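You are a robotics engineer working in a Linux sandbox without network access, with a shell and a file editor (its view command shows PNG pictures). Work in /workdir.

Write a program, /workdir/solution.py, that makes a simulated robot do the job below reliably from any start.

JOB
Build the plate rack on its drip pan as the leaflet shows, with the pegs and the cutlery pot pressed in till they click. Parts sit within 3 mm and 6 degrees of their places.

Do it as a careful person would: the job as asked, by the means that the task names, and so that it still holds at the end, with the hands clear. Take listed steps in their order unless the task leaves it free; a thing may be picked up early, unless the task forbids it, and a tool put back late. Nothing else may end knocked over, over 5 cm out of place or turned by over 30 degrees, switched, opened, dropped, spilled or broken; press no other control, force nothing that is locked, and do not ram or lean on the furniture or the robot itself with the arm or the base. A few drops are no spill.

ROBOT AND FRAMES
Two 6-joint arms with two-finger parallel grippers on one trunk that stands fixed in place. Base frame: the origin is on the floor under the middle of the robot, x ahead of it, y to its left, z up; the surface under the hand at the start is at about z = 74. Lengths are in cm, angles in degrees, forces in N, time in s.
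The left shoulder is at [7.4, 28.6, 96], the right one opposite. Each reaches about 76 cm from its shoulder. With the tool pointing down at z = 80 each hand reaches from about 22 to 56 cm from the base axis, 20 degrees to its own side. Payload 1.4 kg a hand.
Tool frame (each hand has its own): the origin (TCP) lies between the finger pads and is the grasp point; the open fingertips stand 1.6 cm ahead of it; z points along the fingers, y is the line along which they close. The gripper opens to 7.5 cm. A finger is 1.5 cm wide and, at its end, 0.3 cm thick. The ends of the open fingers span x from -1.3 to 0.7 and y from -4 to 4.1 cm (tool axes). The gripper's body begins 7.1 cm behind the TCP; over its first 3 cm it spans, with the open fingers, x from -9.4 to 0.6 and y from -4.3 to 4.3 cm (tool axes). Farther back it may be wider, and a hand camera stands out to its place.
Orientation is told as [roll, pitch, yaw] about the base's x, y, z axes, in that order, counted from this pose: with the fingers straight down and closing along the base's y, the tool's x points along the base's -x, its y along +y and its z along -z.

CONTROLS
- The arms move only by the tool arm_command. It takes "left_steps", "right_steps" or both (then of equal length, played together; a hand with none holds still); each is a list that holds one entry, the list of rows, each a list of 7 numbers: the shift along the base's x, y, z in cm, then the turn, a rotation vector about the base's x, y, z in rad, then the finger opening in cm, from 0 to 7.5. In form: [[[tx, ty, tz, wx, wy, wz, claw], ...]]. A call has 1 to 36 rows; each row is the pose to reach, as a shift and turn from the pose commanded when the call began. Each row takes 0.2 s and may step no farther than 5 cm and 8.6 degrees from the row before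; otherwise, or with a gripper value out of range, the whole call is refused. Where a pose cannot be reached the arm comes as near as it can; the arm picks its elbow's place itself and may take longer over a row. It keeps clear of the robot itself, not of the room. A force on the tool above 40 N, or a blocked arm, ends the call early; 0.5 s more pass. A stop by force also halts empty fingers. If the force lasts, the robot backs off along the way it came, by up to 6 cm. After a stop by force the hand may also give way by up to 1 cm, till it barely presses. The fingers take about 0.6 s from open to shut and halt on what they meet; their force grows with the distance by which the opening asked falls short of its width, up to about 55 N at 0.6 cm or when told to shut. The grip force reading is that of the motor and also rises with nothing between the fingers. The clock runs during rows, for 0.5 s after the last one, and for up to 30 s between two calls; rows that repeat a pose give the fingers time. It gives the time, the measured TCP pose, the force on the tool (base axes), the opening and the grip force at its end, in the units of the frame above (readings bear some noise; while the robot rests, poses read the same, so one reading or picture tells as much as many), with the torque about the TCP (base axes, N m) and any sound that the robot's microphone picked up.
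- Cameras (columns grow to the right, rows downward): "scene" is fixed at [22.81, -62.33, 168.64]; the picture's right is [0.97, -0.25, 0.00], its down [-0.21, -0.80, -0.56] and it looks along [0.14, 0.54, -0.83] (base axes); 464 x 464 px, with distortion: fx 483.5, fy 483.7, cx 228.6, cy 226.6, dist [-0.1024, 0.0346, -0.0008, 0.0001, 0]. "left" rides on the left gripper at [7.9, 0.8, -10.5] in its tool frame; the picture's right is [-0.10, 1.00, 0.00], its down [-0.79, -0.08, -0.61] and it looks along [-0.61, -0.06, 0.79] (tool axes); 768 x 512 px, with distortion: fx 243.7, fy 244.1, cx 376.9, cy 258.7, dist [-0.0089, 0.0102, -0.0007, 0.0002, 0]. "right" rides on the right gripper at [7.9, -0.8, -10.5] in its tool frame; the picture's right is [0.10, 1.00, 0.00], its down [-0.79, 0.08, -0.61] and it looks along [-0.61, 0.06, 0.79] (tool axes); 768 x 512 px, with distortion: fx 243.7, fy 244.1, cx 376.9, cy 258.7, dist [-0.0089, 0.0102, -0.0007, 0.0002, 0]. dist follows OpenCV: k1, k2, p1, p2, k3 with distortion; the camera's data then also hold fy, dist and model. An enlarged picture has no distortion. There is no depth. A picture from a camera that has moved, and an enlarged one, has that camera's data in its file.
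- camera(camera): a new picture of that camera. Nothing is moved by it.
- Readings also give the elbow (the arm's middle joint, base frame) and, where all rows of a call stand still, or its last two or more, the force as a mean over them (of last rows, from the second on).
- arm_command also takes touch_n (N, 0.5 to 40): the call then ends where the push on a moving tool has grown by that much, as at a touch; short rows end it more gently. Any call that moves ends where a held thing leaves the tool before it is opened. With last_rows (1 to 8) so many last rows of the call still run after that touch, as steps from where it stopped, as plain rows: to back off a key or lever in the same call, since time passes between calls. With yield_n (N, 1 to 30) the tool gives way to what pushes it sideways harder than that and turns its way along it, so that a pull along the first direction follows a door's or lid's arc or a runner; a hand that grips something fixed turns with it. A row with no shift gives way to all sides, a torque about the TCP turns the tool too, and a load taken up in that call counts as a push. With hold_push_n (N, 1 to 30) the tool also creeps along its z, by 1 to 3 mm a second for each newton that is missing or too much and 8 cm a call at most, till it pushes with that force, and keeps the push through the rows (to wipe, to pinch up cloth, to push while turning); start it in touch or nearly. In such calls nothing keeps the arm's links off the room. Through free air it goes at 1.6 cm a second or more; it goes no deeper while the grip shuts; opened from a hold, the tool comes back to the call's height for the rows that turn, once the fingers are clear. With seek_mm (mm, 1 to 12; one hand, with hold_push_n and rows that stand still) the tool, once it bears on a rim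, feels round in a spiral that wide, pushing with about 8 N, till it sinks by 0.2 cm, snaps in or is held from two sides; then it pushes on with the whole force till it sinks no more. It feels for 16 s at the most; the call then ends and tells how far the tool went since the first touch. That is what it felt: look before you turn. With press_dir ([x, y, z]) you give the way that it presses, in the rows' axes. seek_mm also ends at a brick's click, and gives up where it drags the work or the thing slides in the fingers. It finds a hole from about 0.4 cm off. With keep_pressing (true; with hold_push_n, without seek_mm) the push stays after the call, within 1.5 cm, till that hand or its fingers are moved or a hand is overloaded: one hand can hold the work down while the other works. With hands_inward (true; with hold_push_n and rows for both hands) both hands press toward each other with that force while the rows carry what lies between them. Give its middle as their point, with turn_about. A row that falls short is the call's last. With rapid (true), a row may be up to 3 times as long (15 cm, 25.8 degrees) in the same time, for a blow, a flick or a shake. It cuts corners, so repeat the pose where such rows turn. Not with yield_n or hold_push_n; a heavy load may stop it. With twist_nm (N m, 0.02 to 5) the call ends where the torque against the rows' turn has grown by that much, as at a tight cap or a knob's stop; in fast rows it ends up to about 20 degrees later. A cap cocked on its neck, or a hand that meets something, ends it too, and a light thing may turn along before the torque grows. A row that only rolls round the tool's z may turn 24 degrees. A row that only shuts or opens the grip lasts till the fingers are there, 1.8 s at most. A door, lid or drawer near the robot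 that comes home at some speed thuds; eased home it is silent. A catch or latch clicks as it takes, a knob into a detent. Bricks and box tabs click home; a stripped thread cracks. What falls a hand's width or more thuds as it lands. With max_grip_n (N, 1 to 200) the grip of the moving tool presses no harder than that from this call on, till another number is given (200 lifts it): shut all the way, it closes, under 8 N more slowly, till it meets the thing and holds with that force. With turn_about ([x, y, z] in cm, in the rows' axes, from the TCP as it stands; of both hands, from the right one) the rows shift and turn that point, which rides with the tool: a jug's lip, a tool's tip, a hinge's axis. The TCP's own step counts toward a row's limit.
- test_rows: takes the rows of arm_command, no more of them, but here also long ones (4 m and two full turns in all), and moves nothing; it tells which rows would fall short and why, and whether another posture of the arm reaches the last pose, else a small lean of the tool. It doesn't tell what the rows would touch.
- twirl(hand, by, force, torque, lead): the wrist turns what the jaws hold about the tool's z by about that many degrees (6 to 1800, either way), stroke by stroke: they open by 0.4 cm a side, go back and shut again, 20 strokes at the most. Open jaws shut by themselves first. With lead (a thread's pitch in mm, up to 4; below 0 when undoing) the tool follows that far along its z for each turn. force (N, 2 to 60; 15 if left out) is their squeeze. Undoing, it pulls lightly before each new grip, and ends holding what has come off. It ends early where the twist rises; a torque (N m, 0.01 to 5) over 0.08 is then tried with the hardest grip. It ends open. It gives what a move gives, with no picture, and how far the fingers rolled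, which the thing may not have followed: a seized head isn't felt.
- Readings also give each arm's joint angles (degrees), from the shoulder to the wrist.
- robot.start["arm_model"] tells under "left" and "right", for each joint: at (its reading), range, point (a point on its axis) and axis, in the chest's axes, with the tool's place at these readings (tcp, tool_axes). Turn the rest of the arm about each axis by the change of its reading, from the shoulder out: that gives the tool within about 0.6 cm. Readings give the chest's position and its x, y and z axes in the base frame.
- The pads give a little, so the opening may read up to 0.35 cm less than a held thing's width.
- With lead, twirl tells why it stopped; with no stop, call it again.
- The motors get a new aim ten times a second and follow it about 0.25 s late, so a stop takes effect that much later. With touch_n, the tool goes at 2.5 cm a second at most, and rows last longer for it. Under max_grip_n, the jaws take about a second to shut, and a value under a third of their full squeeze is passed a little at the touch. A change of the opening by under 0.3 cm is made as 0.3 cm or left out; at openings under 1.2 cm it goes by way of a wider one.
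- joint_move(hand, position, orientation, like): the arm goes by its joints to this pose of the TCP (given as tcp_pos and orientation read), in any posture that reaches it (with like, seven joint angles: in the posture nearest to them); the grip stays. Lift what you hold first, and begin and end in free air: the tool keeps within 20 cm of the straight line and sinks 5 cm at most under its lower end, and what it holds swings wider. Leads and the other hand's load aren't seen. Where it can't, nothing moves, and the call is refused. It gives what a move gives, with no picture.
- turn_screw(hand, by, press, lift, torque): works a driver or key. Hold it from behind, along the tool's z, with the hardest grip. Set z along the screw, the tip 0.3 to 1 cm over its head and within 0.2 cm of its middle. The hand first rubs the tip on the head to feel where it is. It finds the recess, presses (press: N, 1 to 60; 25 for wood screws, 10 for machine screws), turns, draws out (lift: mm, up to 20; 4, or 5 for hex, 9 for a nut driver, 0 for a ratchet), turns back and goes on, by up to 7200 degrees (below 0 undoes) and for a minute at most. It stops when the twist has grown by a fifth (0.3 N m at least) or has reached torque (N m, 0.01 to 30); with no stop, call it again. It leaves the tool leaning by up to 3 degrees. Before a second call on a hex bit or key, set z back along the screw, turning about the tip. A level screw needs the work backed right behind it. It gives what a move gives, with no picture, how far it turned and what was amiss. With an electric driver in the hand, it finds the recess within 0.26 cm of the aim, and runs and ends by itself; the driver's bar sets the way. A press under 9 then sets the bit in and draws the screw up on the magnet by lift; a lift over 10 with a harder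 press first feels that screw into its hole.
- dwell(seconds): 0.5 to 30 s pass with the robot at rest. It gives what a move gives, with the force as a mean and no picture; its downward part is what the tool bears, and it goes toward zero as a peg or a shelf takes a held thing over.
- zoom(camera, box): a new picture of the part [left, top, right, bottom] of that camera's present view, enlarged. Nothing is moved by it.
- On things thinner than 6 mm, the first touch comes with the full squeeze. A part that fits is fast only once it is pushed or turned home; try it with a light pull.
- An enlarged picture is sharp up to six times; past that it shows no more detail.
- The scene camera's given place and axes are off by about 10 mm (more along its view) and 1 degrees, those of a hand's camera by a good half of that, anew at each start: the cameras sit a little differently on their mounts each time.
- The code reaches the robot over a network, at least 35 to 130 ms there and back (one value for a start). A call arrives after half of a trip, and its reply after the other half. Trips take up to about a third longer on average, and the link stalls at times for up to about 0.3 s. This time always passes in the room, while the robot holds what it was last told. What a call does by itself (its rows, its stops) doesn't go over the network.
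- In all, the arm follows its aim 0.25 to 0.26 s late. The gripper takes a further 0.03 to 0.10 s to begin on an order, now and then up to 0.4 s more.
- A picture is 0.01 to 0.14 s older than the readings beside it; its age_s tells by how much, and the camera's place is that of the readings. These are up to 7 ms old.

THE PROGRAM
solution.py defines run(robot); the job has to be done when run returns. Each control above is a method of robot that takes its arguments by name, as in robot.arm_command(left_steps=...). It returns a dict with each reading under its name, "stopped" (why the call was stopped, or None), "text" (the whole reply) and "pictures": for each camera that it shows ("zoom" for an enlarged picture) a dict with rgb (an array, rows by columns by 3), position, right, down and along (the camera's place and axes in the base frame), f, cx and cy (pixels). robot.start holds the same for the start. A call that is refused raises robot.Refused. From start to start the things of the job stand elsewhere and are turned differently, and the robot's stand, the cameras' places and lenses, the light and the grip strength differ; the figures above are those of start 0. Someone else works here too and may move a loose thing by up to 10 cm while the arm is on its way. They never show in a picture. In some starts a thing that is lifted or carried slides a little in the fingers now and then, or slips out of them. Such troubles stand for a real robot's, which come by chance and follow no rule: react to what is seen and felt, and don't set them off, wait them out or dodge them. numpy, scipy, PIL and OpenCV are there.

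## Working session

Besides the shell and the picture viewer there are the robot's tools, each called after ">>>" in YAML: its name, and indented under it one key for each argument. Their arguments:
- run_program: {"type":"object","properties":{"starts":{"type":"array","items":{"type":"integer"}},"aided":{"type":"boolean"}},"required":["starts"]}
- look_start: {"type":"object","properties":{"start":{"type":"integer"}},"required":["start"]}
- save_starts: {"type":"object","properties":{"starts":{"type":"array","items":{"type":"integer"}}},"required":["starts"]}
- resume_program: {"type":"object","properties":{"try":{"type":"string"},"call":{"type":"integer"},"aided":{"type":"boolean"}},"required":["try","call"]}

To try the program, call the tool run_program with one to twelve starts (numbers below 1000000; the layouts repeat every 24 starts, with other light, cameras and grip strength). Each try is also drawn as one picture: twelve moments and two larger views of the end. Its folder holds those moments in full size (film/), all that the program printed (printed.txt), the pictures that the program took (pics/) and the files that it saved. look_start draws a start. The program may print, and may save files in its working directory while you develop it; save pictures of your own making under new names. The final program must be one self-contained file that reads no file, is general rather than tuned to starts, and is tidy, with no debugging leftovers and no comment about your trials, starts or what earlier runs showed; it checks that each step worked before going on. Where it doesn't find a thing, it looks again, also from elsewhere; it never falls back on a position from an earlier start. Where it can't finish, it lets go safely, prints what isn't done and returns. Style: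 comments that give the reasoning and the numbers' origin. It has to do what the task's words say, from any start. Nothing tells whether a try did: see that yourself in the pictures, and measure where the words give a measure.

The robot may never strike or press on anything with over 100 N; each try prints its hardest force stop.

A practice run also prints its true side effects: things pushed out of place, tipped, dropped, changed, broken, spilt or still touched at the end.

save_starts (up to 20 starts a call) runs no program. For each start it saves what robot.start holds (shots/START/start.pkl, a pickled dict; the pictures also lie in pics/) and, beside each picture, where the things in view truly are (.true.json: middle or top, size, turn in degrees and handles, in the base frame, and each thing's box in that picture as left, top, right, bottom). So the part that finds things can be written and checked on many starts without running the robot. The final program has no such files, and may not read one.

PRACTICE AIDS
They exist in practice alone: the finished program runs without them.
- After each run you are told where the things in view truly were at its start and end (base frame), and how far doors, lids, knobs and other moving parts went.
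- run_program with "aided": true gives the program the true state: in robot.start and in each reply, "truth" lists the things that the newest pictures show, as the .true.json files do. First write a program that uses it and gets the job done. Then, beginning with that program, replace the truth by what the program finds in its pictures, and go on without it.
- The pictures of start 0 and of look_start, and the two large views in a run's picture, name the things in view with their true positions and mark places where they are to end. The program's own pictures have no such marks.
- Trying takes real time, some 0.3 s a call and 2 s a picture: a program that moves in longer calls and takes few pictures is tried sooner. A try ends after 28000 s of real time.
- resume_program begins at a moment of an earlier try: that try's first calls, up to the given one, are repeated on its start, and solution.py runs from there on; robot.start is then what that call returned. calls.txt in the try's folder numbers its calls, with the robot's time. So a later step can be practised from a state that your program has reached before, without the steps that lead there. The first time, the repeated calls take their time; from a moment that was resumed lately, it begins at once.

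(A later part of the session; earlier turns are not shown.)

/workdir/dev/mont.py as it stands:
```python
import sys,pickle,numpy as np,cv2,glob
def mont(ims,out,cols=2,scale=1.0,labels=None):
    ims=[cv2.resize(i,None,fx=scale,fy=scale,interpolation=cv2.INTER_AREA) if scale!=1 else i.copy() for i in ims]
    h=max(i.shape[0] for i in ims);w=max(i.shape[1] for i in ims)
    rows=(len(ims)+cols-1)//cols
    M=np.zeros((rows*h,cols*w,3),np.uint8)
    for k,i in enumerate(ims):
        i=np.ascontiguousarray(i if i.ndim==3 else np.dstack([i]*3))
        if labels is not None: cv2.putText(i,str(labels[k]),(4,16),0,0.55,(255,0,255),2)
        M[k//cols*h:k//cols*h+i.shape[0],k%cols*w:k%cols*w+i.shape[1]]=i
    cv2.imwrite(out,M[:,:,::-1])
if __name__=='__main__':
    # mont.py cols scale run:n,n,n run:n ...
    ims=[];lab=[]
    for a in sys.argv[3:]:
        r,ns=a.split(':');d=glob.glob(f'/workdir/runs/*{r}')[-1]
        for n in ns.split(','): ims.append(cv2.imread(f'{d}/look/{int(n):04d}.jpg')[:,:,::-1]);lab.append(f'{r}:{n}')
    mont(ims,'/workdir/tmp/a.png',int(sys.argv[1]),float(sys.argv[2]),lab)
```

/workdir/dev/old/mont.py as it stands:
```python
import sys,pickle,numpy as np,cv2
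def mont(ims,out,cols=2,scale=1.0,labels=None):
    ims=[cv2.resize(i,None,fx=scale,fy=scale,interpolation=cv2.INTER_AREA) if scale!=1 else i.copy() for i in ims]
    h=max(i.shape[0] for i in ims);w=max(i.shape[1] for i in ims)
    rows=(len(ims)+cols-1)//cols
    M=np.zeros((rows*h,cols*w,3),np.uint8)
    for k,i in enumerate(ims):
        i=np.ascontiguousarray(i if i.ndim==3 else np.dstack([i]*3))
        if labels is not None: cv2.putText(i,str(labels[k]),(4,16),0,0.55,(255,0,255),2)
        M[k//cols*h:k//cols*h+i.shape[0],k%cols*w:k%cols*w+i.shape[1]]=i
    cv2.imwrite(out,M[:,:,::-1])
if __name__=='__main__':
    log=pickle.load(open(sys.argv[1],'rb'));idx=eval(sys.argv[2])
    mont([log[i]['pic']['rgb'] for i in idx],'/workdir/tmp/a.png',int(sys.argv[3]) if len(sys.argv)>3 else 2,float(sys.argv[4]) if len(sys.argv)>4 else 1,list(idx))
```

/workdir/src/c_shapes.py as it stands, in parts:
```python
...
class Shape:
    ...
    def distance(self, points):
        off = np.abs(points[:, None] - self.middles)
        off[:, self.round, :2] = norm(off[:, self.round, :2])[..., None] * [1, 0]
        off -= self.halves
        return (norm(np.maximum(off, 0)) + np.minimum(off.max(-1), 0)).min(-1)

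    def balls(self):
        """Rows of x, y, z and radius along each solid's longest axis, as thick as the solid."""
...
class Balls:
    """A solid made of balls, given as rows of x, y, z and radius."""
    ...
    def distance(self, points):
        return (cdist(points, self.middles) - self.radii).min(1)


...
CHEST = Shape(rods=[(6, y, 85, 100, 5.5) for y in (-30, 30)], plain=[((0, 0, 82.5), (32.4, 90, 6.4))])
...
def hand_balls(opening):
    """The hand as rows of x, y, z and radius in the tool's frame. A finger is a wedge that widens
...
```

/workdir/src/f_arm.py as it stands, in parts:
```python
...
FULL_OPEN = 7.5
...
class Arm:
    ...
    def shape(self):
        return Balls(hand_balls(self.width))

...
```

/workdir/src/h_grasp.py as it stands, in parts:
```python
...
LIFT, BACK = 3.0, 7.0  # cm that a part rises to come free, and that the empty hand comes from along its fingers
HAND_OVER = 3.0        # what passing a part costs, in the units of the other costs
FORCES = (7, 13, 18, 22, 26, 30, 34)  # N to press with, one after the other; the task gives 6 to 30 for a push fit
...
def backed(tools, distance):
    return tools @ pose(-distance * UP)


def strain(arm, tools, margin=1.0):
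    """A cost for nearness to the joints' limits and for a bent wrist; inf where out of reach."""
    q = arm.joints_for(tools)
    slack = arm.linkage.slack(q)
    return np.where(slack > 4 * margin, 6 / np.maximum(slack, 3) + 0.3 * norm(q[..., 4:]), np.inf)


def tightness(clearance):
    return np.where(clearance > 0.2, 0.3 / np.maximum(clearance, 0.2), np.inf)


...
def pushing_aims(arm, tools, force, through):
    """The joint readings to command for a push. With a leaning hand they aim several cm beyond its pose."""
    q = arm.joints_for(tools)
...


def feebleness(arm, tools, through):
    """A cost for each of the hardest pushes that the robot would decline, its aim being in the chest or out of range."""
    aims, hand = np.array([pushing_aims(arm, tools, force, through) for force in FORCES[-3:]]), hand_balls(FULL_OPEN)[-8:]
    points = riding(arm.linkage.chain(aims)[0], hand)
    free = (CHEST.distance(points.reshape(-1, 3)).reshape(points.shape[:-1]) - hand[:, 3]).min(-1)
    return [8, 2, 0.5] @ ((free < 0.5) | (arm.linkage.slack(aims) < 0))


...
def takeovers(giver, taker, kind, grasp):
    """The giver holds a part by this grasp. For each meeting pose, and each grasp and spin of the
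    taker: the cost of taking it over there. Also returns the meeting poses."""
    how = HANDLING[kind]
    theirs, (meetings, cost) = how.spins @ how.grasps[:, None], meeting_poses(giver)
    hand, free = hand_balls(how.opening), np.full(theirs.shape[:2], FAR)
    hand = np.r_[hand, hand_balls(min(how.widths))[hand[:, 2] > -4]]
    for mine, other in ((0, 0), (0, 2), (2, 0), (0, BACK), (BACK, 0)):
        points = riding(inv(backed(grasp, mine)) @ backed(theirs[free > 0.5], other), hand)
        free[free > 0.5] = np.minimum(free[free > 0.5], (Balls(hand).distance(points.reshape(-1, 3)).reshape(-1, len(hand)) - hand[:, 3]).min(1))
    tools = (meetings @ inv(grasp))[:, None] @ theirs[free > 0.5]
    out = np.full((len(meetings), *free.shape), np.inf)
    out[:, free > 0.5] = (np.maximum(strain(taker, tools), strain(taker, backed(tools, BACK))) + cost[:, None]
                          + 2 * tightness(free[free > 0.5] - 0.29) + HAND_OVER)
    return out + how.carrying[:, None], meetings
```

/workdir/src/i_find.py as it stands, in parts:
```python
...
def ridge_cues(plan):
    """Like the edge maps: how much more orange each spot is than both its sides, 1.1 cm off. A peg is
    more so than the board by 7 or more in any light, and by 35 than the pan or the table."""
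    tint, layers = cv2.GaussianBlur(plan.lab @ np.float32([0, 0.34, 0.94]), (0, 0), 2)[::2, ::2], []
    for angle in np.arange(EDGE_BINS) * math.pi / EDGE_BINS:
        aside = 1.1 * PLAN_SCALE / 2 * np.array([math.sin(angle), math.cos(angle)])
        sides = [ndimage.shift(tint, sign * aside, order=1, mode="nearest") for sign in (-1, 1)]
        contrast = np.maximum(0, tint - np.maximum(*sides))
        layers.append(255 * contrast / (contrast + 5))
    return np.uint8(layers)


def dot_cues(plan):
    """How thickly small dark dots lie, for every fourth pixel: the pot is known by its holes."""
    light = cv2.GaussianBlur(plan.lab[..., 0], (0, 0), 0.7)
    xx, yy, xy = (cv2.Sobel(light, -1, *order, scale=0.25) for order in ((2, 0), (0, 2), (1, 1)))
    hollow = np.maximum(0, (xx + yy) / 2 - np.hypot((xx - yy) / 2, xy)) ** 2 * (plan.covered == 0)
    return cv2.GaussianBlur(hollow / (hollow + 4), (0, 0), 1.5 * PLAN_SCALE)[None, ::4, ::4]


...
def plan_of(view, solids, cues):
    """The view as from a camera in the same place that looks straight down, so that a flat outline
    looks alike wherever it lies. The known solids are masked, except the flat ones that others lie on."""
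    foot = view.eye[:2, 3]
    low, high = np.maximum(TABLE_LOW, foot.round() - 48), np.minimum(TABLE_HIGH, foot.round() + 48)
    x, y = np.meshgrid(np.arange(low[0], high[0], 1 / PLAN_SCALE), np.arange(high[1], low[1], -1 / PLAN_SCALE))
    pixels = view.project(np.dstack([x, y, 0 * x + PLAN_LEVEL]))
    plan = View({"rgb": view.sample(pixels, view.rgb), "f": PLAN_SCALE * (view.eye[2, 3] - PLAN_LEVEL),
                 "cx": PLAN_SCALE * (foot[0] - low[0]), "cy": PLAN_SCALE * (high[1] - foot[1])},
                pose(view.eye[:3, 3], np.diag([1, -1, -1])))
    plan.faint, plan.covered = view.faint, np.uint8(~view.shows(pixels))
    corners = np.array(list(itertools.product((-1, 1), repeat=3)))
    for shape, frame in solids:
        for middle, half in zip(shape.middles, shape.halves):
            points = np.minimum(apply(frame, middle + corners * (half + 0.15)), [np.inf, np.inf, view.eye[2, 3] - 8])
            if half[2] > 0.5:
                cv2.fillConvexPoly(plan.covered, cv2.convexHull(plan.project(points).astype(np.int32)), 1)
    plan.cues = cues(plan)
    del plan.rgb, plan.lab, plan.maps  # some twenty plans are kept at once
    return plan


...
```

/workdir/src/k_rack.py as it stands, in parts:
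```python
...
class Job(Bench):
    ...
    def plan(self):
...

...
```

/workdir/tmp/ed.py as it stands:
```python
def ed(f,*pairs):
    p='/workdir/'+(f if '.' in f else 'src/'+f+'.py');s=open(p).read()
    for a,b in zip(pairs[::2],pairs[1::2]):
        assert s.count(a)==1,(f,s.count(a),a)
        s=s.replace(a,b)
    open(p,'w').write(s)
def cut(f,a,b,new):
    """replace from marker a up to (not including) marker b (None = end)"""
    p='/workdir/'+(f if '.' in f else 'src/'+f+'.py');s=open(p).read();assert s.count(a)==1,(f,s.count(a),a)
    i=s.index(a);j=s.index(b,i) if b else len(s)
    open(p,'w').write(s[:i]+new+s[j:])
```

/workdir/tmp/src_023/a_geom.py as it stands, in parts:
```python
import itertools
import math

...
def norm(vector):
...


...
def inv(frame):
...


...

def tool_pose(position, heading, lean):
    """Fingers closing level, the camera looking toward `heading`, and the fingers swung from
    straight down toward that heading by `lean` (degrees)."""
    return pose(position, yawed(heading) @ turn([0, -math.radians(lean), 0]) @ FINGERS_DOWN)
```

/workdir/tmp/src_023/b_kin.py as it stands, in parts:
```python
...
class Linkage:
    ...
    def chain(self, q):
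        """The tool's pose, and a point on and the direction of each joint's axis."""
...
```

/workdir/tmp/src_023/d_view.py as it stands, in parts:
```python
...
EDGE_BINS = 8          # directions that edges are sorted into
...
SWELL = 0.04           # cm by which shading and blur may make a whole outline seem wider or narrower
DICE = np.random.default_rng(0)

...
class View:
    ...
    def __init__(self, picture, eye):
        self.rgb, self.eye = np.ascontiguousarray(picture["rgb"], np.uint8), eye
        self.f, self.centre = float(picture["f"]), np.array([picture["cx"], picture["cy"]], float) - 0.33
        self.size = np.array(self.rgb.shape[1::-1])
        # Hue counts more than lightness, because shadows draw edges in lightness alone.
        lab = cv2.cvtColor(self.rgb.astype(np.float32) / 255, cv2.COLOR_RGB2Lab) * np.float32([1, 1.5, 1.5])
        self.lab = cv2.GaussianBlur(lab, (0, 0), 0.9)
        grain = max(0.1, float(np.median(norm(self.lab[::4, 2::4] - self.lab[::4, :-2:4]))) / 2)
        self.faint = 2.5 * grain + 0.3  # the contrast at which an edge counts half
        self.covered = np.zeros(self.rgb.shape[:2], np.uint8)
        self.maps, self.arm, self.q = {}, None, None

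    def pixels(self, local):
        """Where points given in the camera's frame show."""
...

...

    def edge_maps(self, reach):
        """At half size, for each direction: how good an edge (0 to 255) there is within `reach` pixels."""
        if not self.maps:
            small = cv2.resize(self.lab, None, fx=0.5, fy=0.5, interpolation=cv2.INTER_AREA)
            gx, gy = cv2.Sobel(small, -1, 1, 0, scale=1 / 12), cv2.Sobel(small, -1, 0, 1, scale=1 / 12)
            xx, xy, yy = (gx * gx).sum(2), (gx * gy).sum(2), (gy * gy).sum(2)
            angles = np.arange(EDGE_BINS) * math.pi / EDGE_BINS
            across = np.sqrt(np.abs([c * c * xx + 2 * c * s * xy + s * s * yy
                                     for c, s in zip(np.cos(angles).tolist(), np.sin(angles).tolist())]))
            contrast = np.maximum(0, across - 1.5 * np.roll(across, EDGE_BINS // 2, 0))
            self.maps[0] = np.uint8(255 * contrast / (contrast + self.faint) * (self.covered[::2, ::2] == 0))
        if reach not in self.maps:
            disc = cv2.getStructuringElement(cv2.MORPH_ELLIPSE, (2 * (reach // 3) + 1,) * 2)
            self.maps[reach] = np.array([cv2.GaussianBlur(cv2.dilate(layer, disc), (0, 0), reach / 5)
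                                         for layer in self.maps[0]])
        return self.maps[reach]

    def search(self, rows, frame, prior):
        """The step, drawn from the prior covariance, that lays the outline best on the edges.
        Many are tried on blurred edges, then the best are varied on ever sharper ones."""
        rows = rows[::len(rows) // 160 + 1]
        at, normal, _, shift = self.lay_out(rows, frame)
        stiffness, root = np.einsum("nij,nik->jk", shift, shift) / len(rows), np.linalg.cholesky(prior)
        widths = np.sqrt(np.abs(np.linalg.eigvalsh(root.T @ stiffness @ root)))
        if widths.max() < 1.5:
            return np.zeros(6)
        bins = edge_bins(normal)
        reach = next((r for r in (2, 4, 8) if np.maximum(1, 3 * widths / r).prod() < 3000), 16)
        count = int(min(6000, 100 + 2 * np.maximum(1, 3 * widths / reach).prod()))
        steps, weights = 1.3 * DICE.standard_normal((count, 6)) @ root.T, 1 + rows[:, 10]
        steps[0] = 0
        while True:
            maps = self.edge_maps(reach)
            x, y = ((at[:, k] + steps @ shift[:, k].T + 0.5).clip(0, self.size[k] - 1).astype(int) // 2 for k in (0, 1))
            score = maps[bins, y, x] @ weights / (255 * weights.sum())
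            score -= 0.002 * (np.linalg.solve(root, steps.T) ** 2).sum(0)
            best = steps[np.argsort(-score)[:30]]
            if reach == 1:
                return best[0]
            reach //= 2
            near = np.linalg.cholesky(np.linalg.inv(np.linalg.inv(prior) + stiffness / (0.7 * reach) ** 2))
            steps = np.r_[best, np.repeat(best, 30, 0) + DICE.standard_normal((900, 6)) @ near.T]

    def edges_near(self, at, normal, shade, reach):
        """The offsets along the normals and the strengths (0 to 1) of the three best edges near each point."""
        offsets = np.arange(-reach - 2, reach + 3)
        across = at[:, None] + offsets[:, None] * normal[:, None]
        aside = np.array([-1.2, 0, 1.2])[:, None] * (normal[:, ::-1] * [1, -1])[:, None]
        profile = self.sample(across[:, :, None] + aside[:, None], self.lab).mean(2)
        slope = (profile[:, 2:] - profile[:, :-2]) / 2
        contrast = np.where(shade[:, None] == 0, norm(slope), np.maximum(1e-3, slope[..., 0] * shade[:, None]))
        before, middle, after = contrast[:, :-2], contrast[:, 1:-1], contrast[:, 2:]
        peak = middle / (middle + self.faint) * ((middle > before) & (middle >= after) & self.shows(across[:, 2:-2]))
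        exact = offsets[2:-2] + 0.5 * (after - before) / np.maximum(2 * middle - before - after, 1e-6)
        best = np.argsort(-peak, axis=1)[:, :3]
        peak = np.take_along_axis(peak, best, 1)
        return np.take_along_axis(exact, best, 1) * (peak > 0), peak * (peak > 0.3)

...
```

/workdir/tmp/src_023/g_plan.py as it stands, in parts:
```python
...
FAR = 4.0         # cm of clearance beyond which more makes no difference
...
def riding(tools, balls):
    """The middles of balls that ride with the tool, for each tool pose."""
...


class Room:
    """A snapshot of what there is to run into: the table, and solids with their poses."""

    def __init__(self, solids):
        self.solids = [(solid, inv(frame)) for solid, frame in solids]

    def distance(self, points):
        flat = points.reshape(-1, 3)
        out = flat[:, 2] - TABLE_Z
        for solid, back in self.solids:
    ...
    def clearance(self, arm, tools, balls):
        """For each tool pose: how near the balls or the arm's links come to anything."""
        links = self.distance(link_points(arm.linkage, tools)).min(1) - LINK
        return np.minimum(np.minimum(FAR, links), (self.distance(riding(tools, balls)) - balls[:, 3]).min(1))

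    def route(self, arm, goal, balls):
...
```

```bash
cd /workdir/tmp; cat > e45.py <<'EOF'
from ed import *
ed('a_geom','import itertools\n','import functools\nimport itertools\n',
'''def tool_pose(''','''def piecewise(function, stack):
    """A function of a long stack, taken a hundred at a time to spare memory."""
    return np.concatenate([function(stack[first:first + 100]) for first in range(0, len(stack), 100)] or [np.zeros(0)])


def tool_pose(''')
ed('g_plan','''        return np.minimum(np.minimum(FAR, links), (self.distance(riding(tools, balls)) - balls[:, 3]).min(1))
''','''        return np.minimum(np.minimum(FAR, links), nearness(self, tools, balls))
''','''class Room:
''','''def nearness(solid, tools, balls):
    """For each tool pose: how near the balls that ride with the tool come to the solid."""
    return piecewise(lambda some: (solid.distance(riding(some, balls).reshape(-1, 3)).reshape(len(some), -1) - balls[:, 3]).min(1), tools)


class Room:
''')
ed('h_grasp','''        points = riding(inv(backed(grasp, mine)) @ backed(theirs[free > 0.5], other), hand)
        free[free > 0.5] = np.minimum(free[free > 0.5], (Balls(hand).distance(points.reshape(-1, 3)).reshape(-1, len(hand)) - hand[:, 3]).min(1))
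    tools = (meetings @ inv(grasp))[:, None] @ theirs[free > 0.5]
    out = np.full((len(meetings), *free.shape), np.inf)
    out[:, free > 0.5] = (np.maximum(strain(taker, tools), strain(taker, backed(tools, BACK))) + cost[:, None]
                          + 2 * tightness(free[free > 0.5] - 0.29) + HAND_OVER)
    return out + how.carrying[:, None], meetings
''','''        tools = inv(backed(grasp, mine)) @ backed(theirs[free > 0.5], other)
        free[free > 0.5] = np.minimum(free[free > 0.5], nearness(Balls(hand), tools, hand))
    out = cost[:, None, None] + 2 * tightness(free - 0.29) + HAND_OVER + how.carrying[:, None]
    for costs, meeting in zip(out, meetings):
        tools = meeting @ inv(grasp) @ theirs[np.isfinite(costs)]
        costs[np.isfinite(costs)] += np.maximum(strain(taker, tools), strain(taker, backed(tools, BACK)))
    return out, meetings
''',
'''    aims, hand = np.array([pushing_aims(arm, tools, force, through) for force in FORCES[-3:]]), hand_balls(FULL_OPEN)[-8:]
    points = riding(arm.linkage.chain(aims)[0], hand)
    free = (CHEST.distance(points.reshape(-1, 3)).reshape(points.shape[:-1]) - hand[:, 3]).min(-1)
''','''    aims = np.array([pushing_aims(arm, tools, force, through) for force in FORCES[-3:]])
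    free = np.array([nearness(CHEST, arm.linkage.chain(q)[0], hand_balls(FULL_OPEN)[-8:]) for q in aims])
''')
ed('d_view','''        self.lab = cv2.GaussianBlur(lab, (0, 0), 0.9)
        grain = max(0.1, float(np.median(norm(self.lab[::4, 2::4] - self.lab[::4, :-2:4]))) / 2)
''','''        lab = cv2.GaussianBlur(lab, (0, 0), 0.9)
        self.lab = np.int16(LAB_UNIT * lab)
        grain = max(0.1, float(np.median(norm(lab[::4, 2::4] - lab[::4, :-2:4]))) / 2)
''',
'DICE = np','LAB_UNIT = np.float32(128)  # colours are kept as whole numbers, since a survey holds twenty pictures\nDICE = np',
'self.maps, self.arm, self.q = {}, None, None','self.arm = self.q = None  # which arm took it, and at what joint readings',
'''self.lab).mean(2)
''','''self.lab).mean(2) / LAB_UNIT
''')
cut('d_view','    def edge_maps','    def search','''    @functools.cached_property
    def edges(self):
        """At half size, for each direction: how good an edge (0 to 255) there is."""
        small = cv2.resize(self.lab, None, fx=0.5, fy=0.5, interpolation=cv2.INTER_AREA) / LAB_UNIT
        gx, gy = cv2.Sobel(small, -1, 1, 0, scale=1 / 12), cv2.Sobel(small, -1, 0, 1, scale=1 / 12)
        xx, xy, yy = (gx * gx).sum(2), (gx * gy).sum(2), (gy * gy).sum(2)
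        angles = np.arange(EDGE_BINS) * math.pi / EDGE_BINS
        across = np.sqrt(np.abs([c * c * xx + 2 * c * s * xy + s * s * yy
                                 for c, s in zip(np.cos(angles).tolist(), np.sin(angles).tolist())]))
        contrast = np.maximum(0, across - 1.5 * np.roll(across, EDGE_BINS // 2, 0))
        return np.uint8(255 * contrast / (contrast + self.faint) * (self.covered[::2, ::2] == 0))

    @functools.lru_cache(12)
    def edge_maps(self, reach):
        """Likewise, the best edge within `reach` pixels."""
        disc = cv2.getStructuringElement(cv2.MORPH_ELLIPSE, (2 * (reach // 3) + 1,) * 2)
        return np.array([cv2.GaussianBlur(cv2.dilate(layer, disc), (0, 0), reach / 5) for layer in self.edges])

''')
ed('i_find','plan.lab @ np.float32([0, 0.34, 0.94])','plan.lab @ np.float32([0, 0.34, 0.94]) / LAB_UNIT',
'plan.lab[..., 0], (0, 0), 0.7','plan.lab[..., 0] / LAB_UNIT, (0, 0), 0.7',
'del plan.rgb, plan.lab, plan.maps  #','del plan.rgb, plan.lab  #')
EOF
python e45.py; python mem.py; cd ..; for s in 72 76 78 79 80 82 81 75 73; do echo == $s; grep -n "find \|FORCED\|left the tool" runs/024_start$s/log.txt | tail -n +17 | cut -c1-110 | head -14; done | head -90
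```

```text
base 88
{'stances': (23, 0.8)} 114
{'stances': (23, 0.8), 'takeovers': (16, 0.7)} 114
{'stances': (23, 0.8), 'takeovers': (16, 0.7)} 114
views 76 (512, 768, 3)
{'stances': (23, 0.8), 'takeovers': (16, 0.7), 'find': (167, 3.3), 'review': (122, 5.7)} 99 315
== 72
52:  [50] STOP/SOUND stopped in row 6 (right hand): the held thing left the tool; the commanded pose is now th
53:[50] t93 recover the right arm stopped: stopped in row 6 (right hand): the held thing left the tool; the co
73:  find foot True [31.6 27.3 74.6]z[ 0.   -0.02  1.  ] yaw 180 cpu 6
122:  find foot True [30.  19.2 74.9]z[-0.07  0.31  0.95] yaw 12 cpu 6
214:  [225] FORCED DROP row 1
235:  find green rail True [37.7 50.1 74.7]z[ 0.04 -0.    1.  ] yaw -156 cpu 6
440:  [440] STOP/SOUND stopped in row 6 (right hand): the held thing left the tool; the commanded pose is now 
441:[440] t703 recover the right arm stopped: stopped in row 6 (right hand): the held thing left the tool; the
461:  find long peg True [ 44.5 -30.   75.5]z[-0.38  0.91  0.16] yaw 113 cpu 10
490:  find long peg True [ 44.2 -30.2  75.5]z[-0.29  0.94  0.16] yaw 106 cpu 11
518:  find long peg True [ 44.2 -30.2  75.6]z[-0.29  0.95  0.15] yaw 113 cpu 12
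546:  find long peg True [ 44.5 -30.2  75.4]z[-0.29  0.94  0.17] yaw 109 cpu 11
573:  find long peg True [ 44.5 -30.1  75.5]z[-0.29  0.94  0.17] yaw 115 cpu 11
600:  find long peg True [ 44.6 -30.1  75.5]z[-0.29  0.94  0.17] yaw 109 cpu 10
== 76
66:  find foot True [37.7 38.3 74.8]z[ 0.01 -0.02  1.  ] yaw 1 cpu 7
133:  [138] FORCED DROP row 7
154:  find plain rail True [42.1 43.4 74.9]z[-0. -0.  1.] yaw 165 cpu 7
416:  [398] FORCED DROP row 3
463:  find long peg True [49.2 -5.7 75.4]z[0.04 0.98 0.2 ] yaw 86 cpu 7
716:  [700] FORCED DROP row 1
737:  find long peg True [ 50.5 -14.8  74.7]z[-0.65  0.76 -0.  ] yaw -54 cpu 9
760:  find long peg True [44.1 -7.6 75.6]z[ 0.65 -0.76 -0.  ] yaw 127 cpu 8
== 78
179:  [169] FORCED DROP row 7
202:  find plain rail True [50.8 27.7 76.2]z[-0.4  -0.91  0.01] yaw 156 cpu 11
525:  [501] FORCED DROP row 5
548:  find long peg True [ 59.  -17.9  75.3]z[-0.37  0.91  0.16] yaw 113 cpu 10
578:  find long peg True [56.1 -9.3 76.3]z[ 0.38 -0.92 -0.11] yaw 114 cpu 11
== 79
47:  [47] STOP/SOUND stopped in row 4 (left hand): the held thing left the tool; the commanded pose is now the
48:[47] t89 recover the left arm stopped: stopped in row 4 (left hand): the held thing left the tool; the comm
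360:  find pan True [49.9  4.5 74. ]z[0. 0. 1.] yaw 173 cpu 5
395:  find pan True [50.  36.1 74. ]z[ 0. -0.  1.] yaw -0 cpu 5
396:  find plain rail True [33.7 42.9 74.6]z[-0.01  0.05  1.  ] yaw 3 cpu 8
415:  [378] FORCED DROP row 6
437:  find pan True [53.2  4.1 74. ]z[ 0. -0.  1.] yaw 173 cpu 7
438:  find plain rail True [45.1 27.3 74.9]z[ 0.   -0.01  1.  ] yaw 166 cpu 9
531:  [492] STOP/SOUND stopped in row 4 (left hand): the held thing left the tool; the commanded pose is now t
532:[492] t686 recover the left arm stopped: stopped in row 4 (left hand): the held thing left the tool; the c
552:  find green rail True [50.2 49.1 75. ]z[ 0.01 -0.05  1.  ] yaw -0 cpu 12
802:  [749] FORCED DROP row 2
823:  find long peg False [ 64.4 -24.5  76.1]z[-0.  0.  1.]  cpu 7
933:  find long peg True [ 50.8 -29.1  75.6]z[ 0.94  0.26 -0.21] yaw -163 cpu 6
== 80
299:  [287] FORCED DROP row 3
320:  find long peg True [ 57.6 -32.3  74.9]z[-0.14 -0.99 -0.04] yaw 74 cpu 6
== 82
497:  [439] FORCED DROP row 4
520:  find long peg True [ 47.5 -24.4  75.7]z[-0.08  0.85  0.52] yaw 94 cpu 6
912:  [823] FORCED DROP row 4
935:  find pot True [ 34.6 -38.8  77.7]z[-0.42 -0.91  0.01] yaw -109 cpu 2
== 81
68:  find foot True [44.2 45.7 74.6]z[ 0. -0.  1.] yaw 176 cpu 8
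157:  [162] FORCED DROP row 2
180:  find plain rail True [44.  56.8 75. ]z[0.01 0.   1.  ] yaw 174 cpu 9
219:  [234] FORCED DROP row 1
242:  find green rail True [15.1  6.4 77.7]z[ 0.16 -0.    0.99] yaw -91 cpu 8
267:  find green rail True [ 14.8 -12.   77.8]z[ 0.28 -0.01  0.96] yaw -91 cpu 8
292:  find green rail True [51.2 65.5 74.8]z[0.03 0.14 0.99] yaw 2 cpu 19
610:  [626] FORCED DROP row 7
634:  find pot True [ 44.2 -23.8  77.7]z[ 0.21 -0.98 -0.01] yaw 101 cpu 4
635:  find long peg True [ 53.3 -18.3  75.1]z[ 0.39  0.92 -0.06] yaw -112 cpu 9
== 75
77:  [75] FORCED DROP row 7
98:  find foot True [46.7 18.4 75.9]z[-0.32 -0.94  0.14] yaw 162 cpu 9
136:  [144] FORCED DROP row 1
157:  find plain rail True [45.4 37.4 74.9]z[ 0.   -0.01  1.  ] yaw -0 cpu 8
229:  [243] FORCED DROP row 5
250:  find green rail True [51.9 55.4 75.4]z[0.   1.   0.01] yaw -0 cpu 11
312:  find green rail True [36.8 10.2 78.3]z[-0.05  0.3   0.95] yaw 84 cpu 7
== 73
127:  [121] FORCED DROP row 4
148:  find plain rail True [41.9 44.  75. ]z[ 0.01 -0.01  1.  ] yaw 1 cpu 6
673:  [614] FORCED DROP row 6
695:  find pot True [31.6 -6.2 77.6]z[-0.01 -1.   -0.01] yaw 106 cpu 5
696:  find short peg True [ 39.4 -10.8  75.4]z[0.08 1.   0.  ] yaw 47 cpu 7
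```

```bash
cd /workdir; sed -n 461,470p runs/024_start72/log.txt | cut -c1-200; ls runs/024_start72/snap | tail -12 | tr '\n' ' '; python dev/mont.py 2 1 024_start72:$(sed -n 461,472p runs/024_start72/log.txt | grep look | sed 's/.*\[\([0-9]*\)\].*/\1/' | head -2 | tr '\n' ',' | sed 's/,$//')
```

```text
  find long peg True [ 44.5 -30.   75.5]z[-0.38  0.91  0.16] yaw 113 cpu 10
[475] t772 fetch long peg in hole 4 of the middle rail
[475] t772 choose long peg in hole 4 of the middle rail
   choose -> (right long peg [0.  0.  7.5]z[ 0.64  0.   -0.77])  
[475] t772 pick right long peg [0.  0.  7.5]z[ 0.64  0.   -0.77]
  [477] look r st+65/58:0.20 po+61/53:0.02 lo+64/55:0.12
  [479] look r st+64/59:0.08 po+73/63:0.06 lo+67/65:0.04
  [480] steer [-0.05  0.25  0.02] -> [-0.1  -0.02 -0.16] F [0.7 0.7 0. ] play 0.14
  [481] steer [-0.1  -0.02 -0.16] -> [-0.08 -0.04 -0.16] F [ 0.5  1.5 -1.7] play 0.04
[482] t818 recover the long peg did not show where expected
0525_survey.pkl 0558_fetch.pkl 0564_recover.pkl 0566_survey.pkl 0600_fetch.pkl 0605_recover.pkl 0607_survey.pkl 0640_fetch.pkl 0645_recover.pkl 0647_survey.pkl 0680_fetch.pkl 0685_recover.pkl 
```

View /workdir/tmp/a.png

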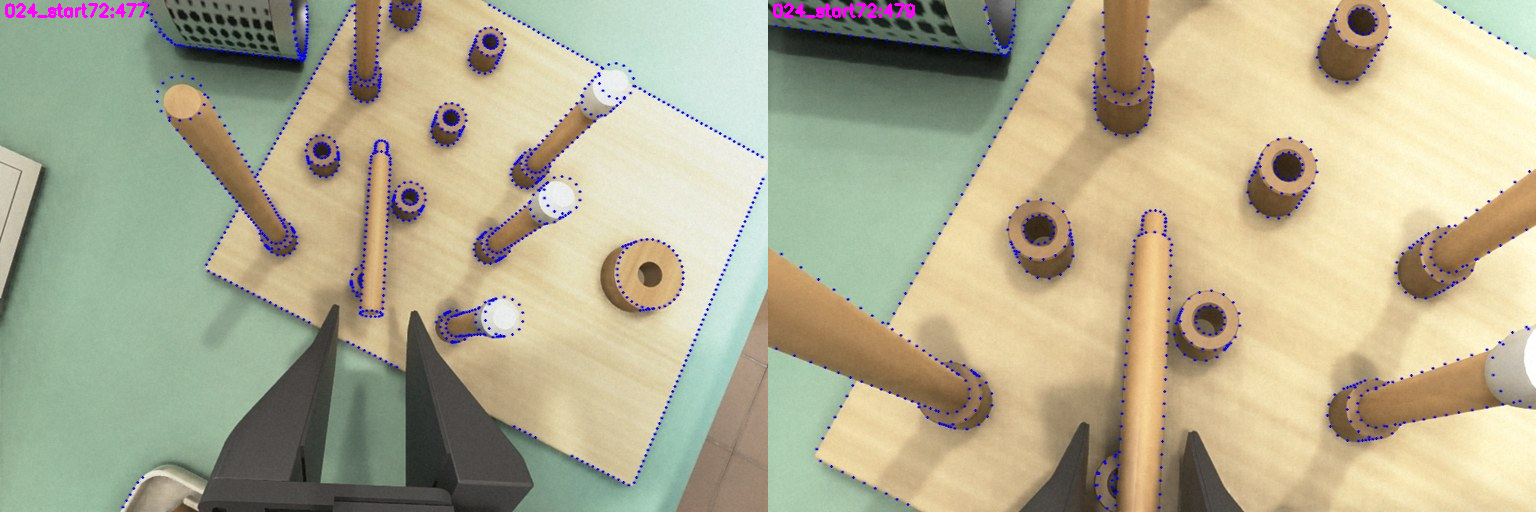

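```bash
cd /workdir; cat > dev/why <<'EOF'
#!/bin/bash
# lines before each non-drop recover
f=/workdir/runs/$1/log.txt
grep -n "recover" $f | grep -v "forced drop\|left the tool" | grep -v "recover ->" | cut -d: -f1 | head -${3:-9} | while read n; do sed -n "$((n-${2:-4})),${n}p" $f | grep -v "steer" | cut -c1-${W:-170}; echo ..; done
EOF
chmod +x dev/why; for s in 76 78 80 75; do echo == $s; dev/why 024_start$s 5; done
```

```text
== 76
[41] t52 choose left foot
   choose -> (left foot [0.  0.  2.2]z[ 0.17  0.   -0.98])  
[41] t52 pick left foot [0.  0.  2.2]z[ 0.17  0.   -0.98]
  [43] look l pa+66/78:0.03 st+83/83:0.05 gr+82/84:0.09 pl+86/83:0.01 pl+81/86:0.01 fo+70/56:0.02 fo-19/13:0.02
  [44] look l pa+68/79:0.02 st+83/83:0.05 gr+82/85:0.03 pl+86/83:0.01 pl+82/86:0.01 fo+70/56:0.02 fo-18/13:0.01
[44] t85 recover the foot did not show where expected
..
[431] t603 choose long peg in hole 3 of the back rail
   choose -> (right long peg [0.  0.  7.5]z[-0.25  0.68 -0.69])  
[431] t603 pick right long peg [0.  0.  7.5]z[-0.25  0.68 -0.69]
  [433] look r RK+74/72:0.11 gr+84/81:0.03 pl+81/78:0.01 pl+78/74:0.01 fo+51/51:0.04 fo+53/53:0.02 pa+61/66:0.02 st+66/56:0.03 lo-18/40:0.01
  [434] look r RK+74/73:0.07 gr+84/82:0.02 pl+82/79:0.01 pl+79/73:0.01 fo+51/51:0.02 fo+51/51:0.01 pa+61/68:0.03 st+67/57:0.03 lo-17/42:0.01
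[434] t608 recover the long peg did not show where expected
..
  [735] look r st+69/68:0.13
   survey -> ..  cpu 8
  find long peg True [ 50.5 -14.8  74.7]z[-0.65  0.76 -0.  ] yaw -54 cpu 9
[735] t1083 fetch long peg in hole 4 of the middle rail
[735] t1083 choose long peg in hole 4 of the middle rail
[735] t1083 recover no hand can bring a long peg to its place
..
[767] t1145 choose long peg in hole 4 of the middle rail
   choose -> (left long peg [-1.2  0.   9.8]z[0.74 0.   0.67])  cpu 31
[767] t1145 pick left long peg [-1.2  0.   9.8]z[0.74 0.   0.67]
  [769] look l st+67/65:0.04 lo+57/37:0.12
  SWAPPED long peg [ 50.4 -14.7  75.5]z[-0.65  0.76 -0.  ]
[769] t1181 recover the long peg lies otherwise than it seemed
..
== 78
   choose -> (right long peg [-1.3  0.2  4.8]z[ 0.95 -0.17 -0.26])  cpu 13
[539] t790 pick right long peg [-1.3  0.2  4.8]z[ 0.95 -0.17 -0.26]
  [541] look r RK+82/86:0.07 pl+82/88:0.07 fo+87/87:0.01 pa+87/87:0.01 st+64/66:0.04 po+56/13:0.13 lo+63/47:0.38
  [544] look r RK+82/85:0.03 pl+87/87:0.06 pa+85/85:0.02 st+64/61:0.07 lo+67/48:0.05
[545] t824 recover the long peg did not show where expected
..
[584] t886 choose long peg in hole 3 of the middle rail
   choose -> (right long peg [-1.3 -0.2  2.6]z[ 0.95  0.17 -0.26])  cpu 19
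[584] t886 pick right long peg [-1.3 -0.2  2.6]z[ 0.95  0.17 -0.26]
  [586] look r RK+61/55:0.21 gr+86/86:0.04 pl+81/79:0.10 pl+72/68:0.01 fo+57/57:0.03 pa+52/57:0.08 st+64/52:0.13 po+73/80:0.13 lo+54/29:0.16
  SWAPPED long peg [ 59.5 -17.6  75.1]z[-0.36  0.93  0.07]
[586] t922 recover the long peg lies otherwise than it seemed
..
== 80
[199] t275 pick right long peg [0.  0.  7.5]z[ 0.    0.79 -0.62]
  [202] look r st+71/56:0.18 lo+69/70:0.01
  [204] look r st+78/59:0.09
  [205] look r st+74/55:0.01
  [206] look r st+74/56:0.06
[206] t288 recover the long peg did not show where expected
..
== 75
  [297] look r RK+74/73:0.14 pl+82/84:0.03 pl+82/80:0.00 fo+71/73:0.01 fo+52/52:0.02 pa+54/58:0.01 gr*+61/35:0.08
   pass_over -> None inhand [-0.02  0.   -0.05 -0.01 -0.03 -0.16] w 2.7 
[297] t437 pass_over green rail [ 31.  -4. 100.]z[ 0.37  0.53 -0.77] [-6.   0.   2.2]z[ 0.34  0.   -0.94]
  [299] look r RK+71/63:0.06 pl+81/84:0.01 pl+74/65:0.02 fo+77/77:0.01 fo+60/60:0.02 pa+54/56:0.02 gr*-57/28:0.03
  [300] look r RK+72/66:0.07 pl+81/85:0.02 pl+74/69:0.01 fo+77/77:0.01 fo+59/59:0.02 pa+59/59:0.01 gr*-56/28:0.02
[300] t440 recover the green rail did not show where expected
..
[300] t440 recover the green rail did not show where expected
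[300] t440 fetch front rail
[300] t440 pass_over green rail [ 31.  -4. 100.]z[ 0.37  0.53 -0.77] [-6.   0.   2.2]z[ 0.34  0.   -0.94]
  [302] look r RK+72/67:0.10 pl+81/85:0.02 pl+73/66:0.01 fo+77/77:0.01 fo+57/57:0.04 pa+59/61:0.03 gr*-57/29:0.08
  [303] look r RK+72/67:0.07 pl+82/85:0.02 pl+73/67:0.02 fo+78/78:0.01 fo+57/57:0.00 pa+59/60:0.03 gr*-57/29:0.09
[303] t442 recover the green rail did not show where expected
..
[315] t459 choose front rail
   choose -> (left green rail [0.  0.  2.2]z[ 0.34  0.   -0.94])  
[315] t459 pick left green rail [0.  0.  2.2]z[ 0.34  0.   -0.94]
  [318] look l RK+70/67:0.22 pl+82/85:0.05 pl+86/84:0.02 fo+61/68:0.02 fo+67/65:0.03 pa+57/62:0.02 st+66/53:0.03 gr-63/29:0.59
  [319] look l RK+71/67:0.15 pl+82/86:0.02 pl+86/84:0.01 fo+60/68:0.03 fo+67/67:0.02 pa+58/62:0.02 st+65/53:0.03 gr-63/29:0.60
[319] t471 recover the green rail did not show where expected
..
```

```bash
cd /workdir; sed -n 440,463p runs/024_start76/log.txt | cut -c1-150 | grep -v "look" ; sed -n 416,420p runs/024_start76/log.txt | cut -c1-150; cat dev/mont.py | tail -8; python - <<'EOF'
import cv2,numpy as np
L=[('024_start76',433),('024_start78',544),('024_start80',202),('024_start80',204),('024_start75',299),('024_start75',318)]
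import sys;sys.path.insert(0,'/workdir/dev')
from mont import mont
mont([cv2.imread(f'/workdir/runs/{r}/look/{n:04d}.jpg')[:,:,::-1].copy() for r,n in L],'/workdir/tmp/a.png',2,.9,[f'{r[-2:]}:{n}' for r,n in L])
EOF
```

```text
[431] t603 pick right long peg [0.  0.  7.5]z[-0.25  0.68 -0.69]
[434] t608 recover the long peg did not show where expected
[434] t608 lose long peg
[435] t611 survey
   survey -> ..  cpu 6
  find long peg True [49.2 -5.7 75.4]z[0.04 0.98 0.2 ] yaw 86 cpu 7
  [398] FORCED DROP row 3
[398] t553 recover the left arm stopped: forced drop in row 3
[398] t553 lose long peg
[399] t558 survey
  [401] look l RK+66/58:0.21 gr+85/82:0.12 pl+84/82:0.07 pl+83/75:0.14 fo+64/64:0.11 fo+57/57:0.13 pa+66/72:0.19 st+74/62:0.11 po+62/47:0.03
    cv2.imwrite(out,M[:,:,::-1])
if __name__=='__main__':
    # mont.py cols scale run:n,n,n run:n ...
    ims=[];lab=[]
    for a in sys.argv[3:]:
        r,ns=a.split(':');d=glob.glob(f'/workdir/runs/*{r}')[-1]
        for n in ns.split(','): ims.append(cv2.imread(f'{d}/look/{int(n):04d}.jpg')[:,:,::-1]);lab.append(f'{r}:{n}')
    mont(ims,'/workdir/tmp/a.png',int(sys.argv[1]),float(sys.argv[2]),lab)
```

View /workdir/tmp/a.png

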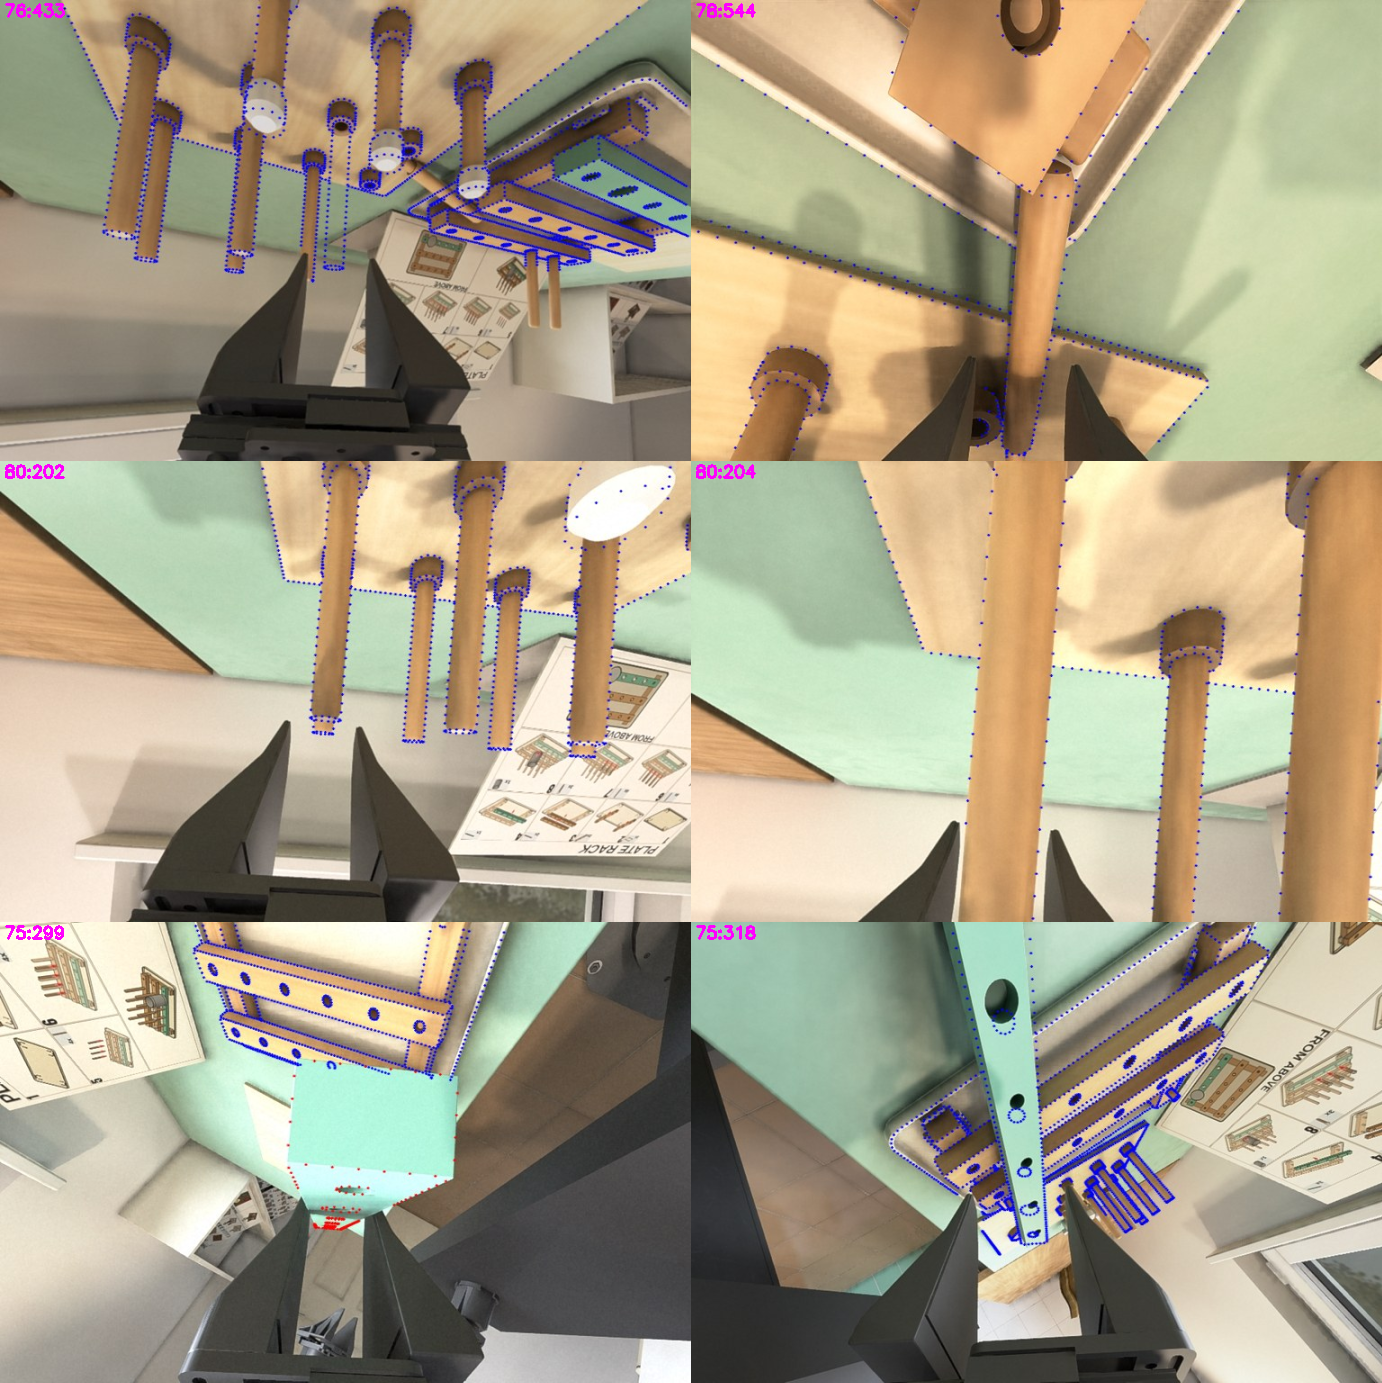

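```bash
cd /workdir; sed -n 47,130p runs/024_start79/log.txt | grep -v "steer" | cut -c1-175 | head -60
```

```text
  [47] STOP/SOUND stopped in row 4 (left hand): the held thing left the tool; the commanded pose is now the measured one []
[47] t89 recover the left arm stopped: stopped in row 4 (left hand): the held thing left the tool; the commanded pose is now the measured one
[48] t90 fetch left foot
   fetch -> foot  
[48] t90 fit left foot foot
  [50] look l pa+77/83:0.10 st+69/58:0.07 fo*+82/73:2.58
  [52] look l pa+75/82:0.06 st+70/61:0.03 fo*+80/72:0.04
  [54] look l pa+76/83:0.03 st+71/60:0.03 fo*+81/73:0.01
   line_up -> None [[0.05, 0.01, 1.03], [0.04, 0.01, 0.96]] tilt 0.3 F [-2.8  2.   0. ] 
  [58] look l pa+75/84:0.14 st+72/62:0.01 fo*+79/70:0.02
   lower -> True [[0.06, 0.03, -0.09], [0.07, 0.03, -0.07]] tilt 0.3 F [ 1.1 -1.6 10.7] 
  [62] look l pa+72/83:0.11 st+70/59:0.03 fo+72/66:0.06
   accept -> None [[0.05, 0.04, -0.01], [0.07, 0.04, -0.01]] tilt 0.1 F  
   fit -> None [[0.05, 0.04, -0.01], [0.07, 0.04, -0.01]] tilt 0.1 F  
[62] t107 fetch right foot
[62] t107 choose right foot
   choose -> (left foot [0.  0.6 4. ]z[-0.   -0.71 -0.71])  
[62] t107 pick left foot [0.  0.6 4. ]z[-0.   -0.71 -0.71]
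  [64] look l RK+70/76:0.08 fo+78/78:0.01 pa+69/77:0.02 fo+68/56:0.02
  [66] look l RK+69/82:0.18 pa+73/82:0.04 fo+63/51:0.01
  [70] look l RK+75/85:0.08 pa+77/85:0.02 fo*+69/55:0.03
   pick -> None inhand [ 0.02 -0.02  0.01  0.42  0.03 -0.  ] w 0.66 
   fetch -> foot  
[70] t116 fit right foot foot
  [72] look l RK+75/83:0.18 pa+75/83:0.05 st+73/57:0.04 fo*+63/63:0.03
  [74] look l RK+76/83:0.06 pa+75/83:0.01 st+73/52:0.03 fo*+65/59:0.01
  [76] look l RK+77/84:0.04 pa+76/82:0.02 st+73/53:0.04 fo*+65/59:0.01
  [78] look l RK+77/82:0.03 pa+77/82:0.02 st+73/53:0.03 fo*+67/60:0.01
  [80] look l RK+76/82:0.01 pa+76/82:0.00 st+74/53:0.03 fo*+67/59:0.01
  [82] look l RK+73/81:0.08 pa+74/81:0.06 st+75/55:0.06 fo*+68/59:0.01
   line_up -> None [[-0.1, 0.02, 0.83], [-0.09, 0.02, 0.83]] tilt 0.0 F [-0.9  0.7 -2.2] 
  [85] look l RK+76/85:0.12 pa+76/85:0.04 st+75/57:0.05 fo*+62/54:0.06
   lower -> False [[0.09, -0.13, 0.51], [0.05, -0.13, 0.22]] tilt 1.1 F [-7.4  3.8  4.2] 
   back_off -> None [[0.12, -0.18, 1.31], [0.07, -0.17, 0.97]] tilt 1.2 F [ 3.4 -2.6 -1.7] 
  [87] look l RK+52/81:0.27 pa+75/82:0.17 st+74/53:0.06 fo*+68/53:0.05
  [89] look l RK+76/83:0.03 pa+76/84:0.02 st+75/55:0.03 fo*+69/54:0.01
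  [91] look l RK+75/82:0.04 pa+75/81:0.01 st+75/55:0.01 fo*+68/53:0.01
  [93] look l RK+76/83:0.05 pa+76/83:0.02 st+75/56:0.03 fo*+67/54:0.01
  [95] look l RK+76/83:0.01 pa+76/83:0.01 st+74/53:0.03 fo*+66/53:0.01
   line_up -> None [[-0.01, -0.09, 1.06], [0.02, -0.09, 1.0]] tilt 0.2 F [-1.   0.2 -2. ] 
  [98] look l RK+78/84:0.12 pa+78/84:0.02 st+75/57:0.04 fo*+70/56:0.01
   lower -> False [[0.42, -0.06, 0.55], [0.35, -0.05, 0.58]] tilt 1.1 F [ 0.3 -0.3  2.1] 
   back_off -> None [[0.52, -0.13, 0.94], [0.47, -0.13, 0.97]] tilt 1.1 F [ 0.   0.4 -1.6] 
  [100] look l RK+66/83:0.11 pa+77/82:0.08 st+75/57:0.04 fo*+68/54:0.01
  [102] look l RK+73/80:0.02 pa+73/82:0.02 st+74/55:0.03 fo*+67/51:0.00
  [104] look l RK+77/83:0.02 pa+75/84:0.02 st+74/55:0.02 fo*+68/52:0.00
   line_up -> None [[0.04, 0.22, 0.96], [0.01, 0.23, 1.07]] tilt 0.4 F [-0.7  0.1 -0.6] 
  [108] look l RK+78/85:0.16 pa+79/85:0.04 st+75/58:0.03 fo*+65/57:0.08
   lower -> False [[0.1, 0.31, 0.07], [0.17, 0.3, 0.57]] tilt 1.9 F [-4.1  1.5  5.7] 
   back_off -> None [[0.09, 0.33, 1.02], [0.15, 0.31, 1.53]] tilt 1.9 F [ 3.2 -2.4 -2.4] 
  [110] look l RK+62/80:0.13 pa+71/83:0.10 st+74/55:0.04 fo*+67/52:0.03
  [112] look l RK+76/84:0.04 pa+75/83:0.03 st+75/58:0.04 fo*+67/53:0.01
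  [114] look l RK+74/83:0.06 pa+74/82:0.04 st+75/56:0.01 fo*+67/53:0.01
  [116] look l RK+76/83:0.03 pa+76/83:0.02 st+75/56:0.01 fo*+67/52:0.01
   line_up -> None [[-0.04, -0.07, 1.07], [-0.1, -0.07, 1.06]] tilt 0.0 F [-1.1  0.8 -0.8] 
```

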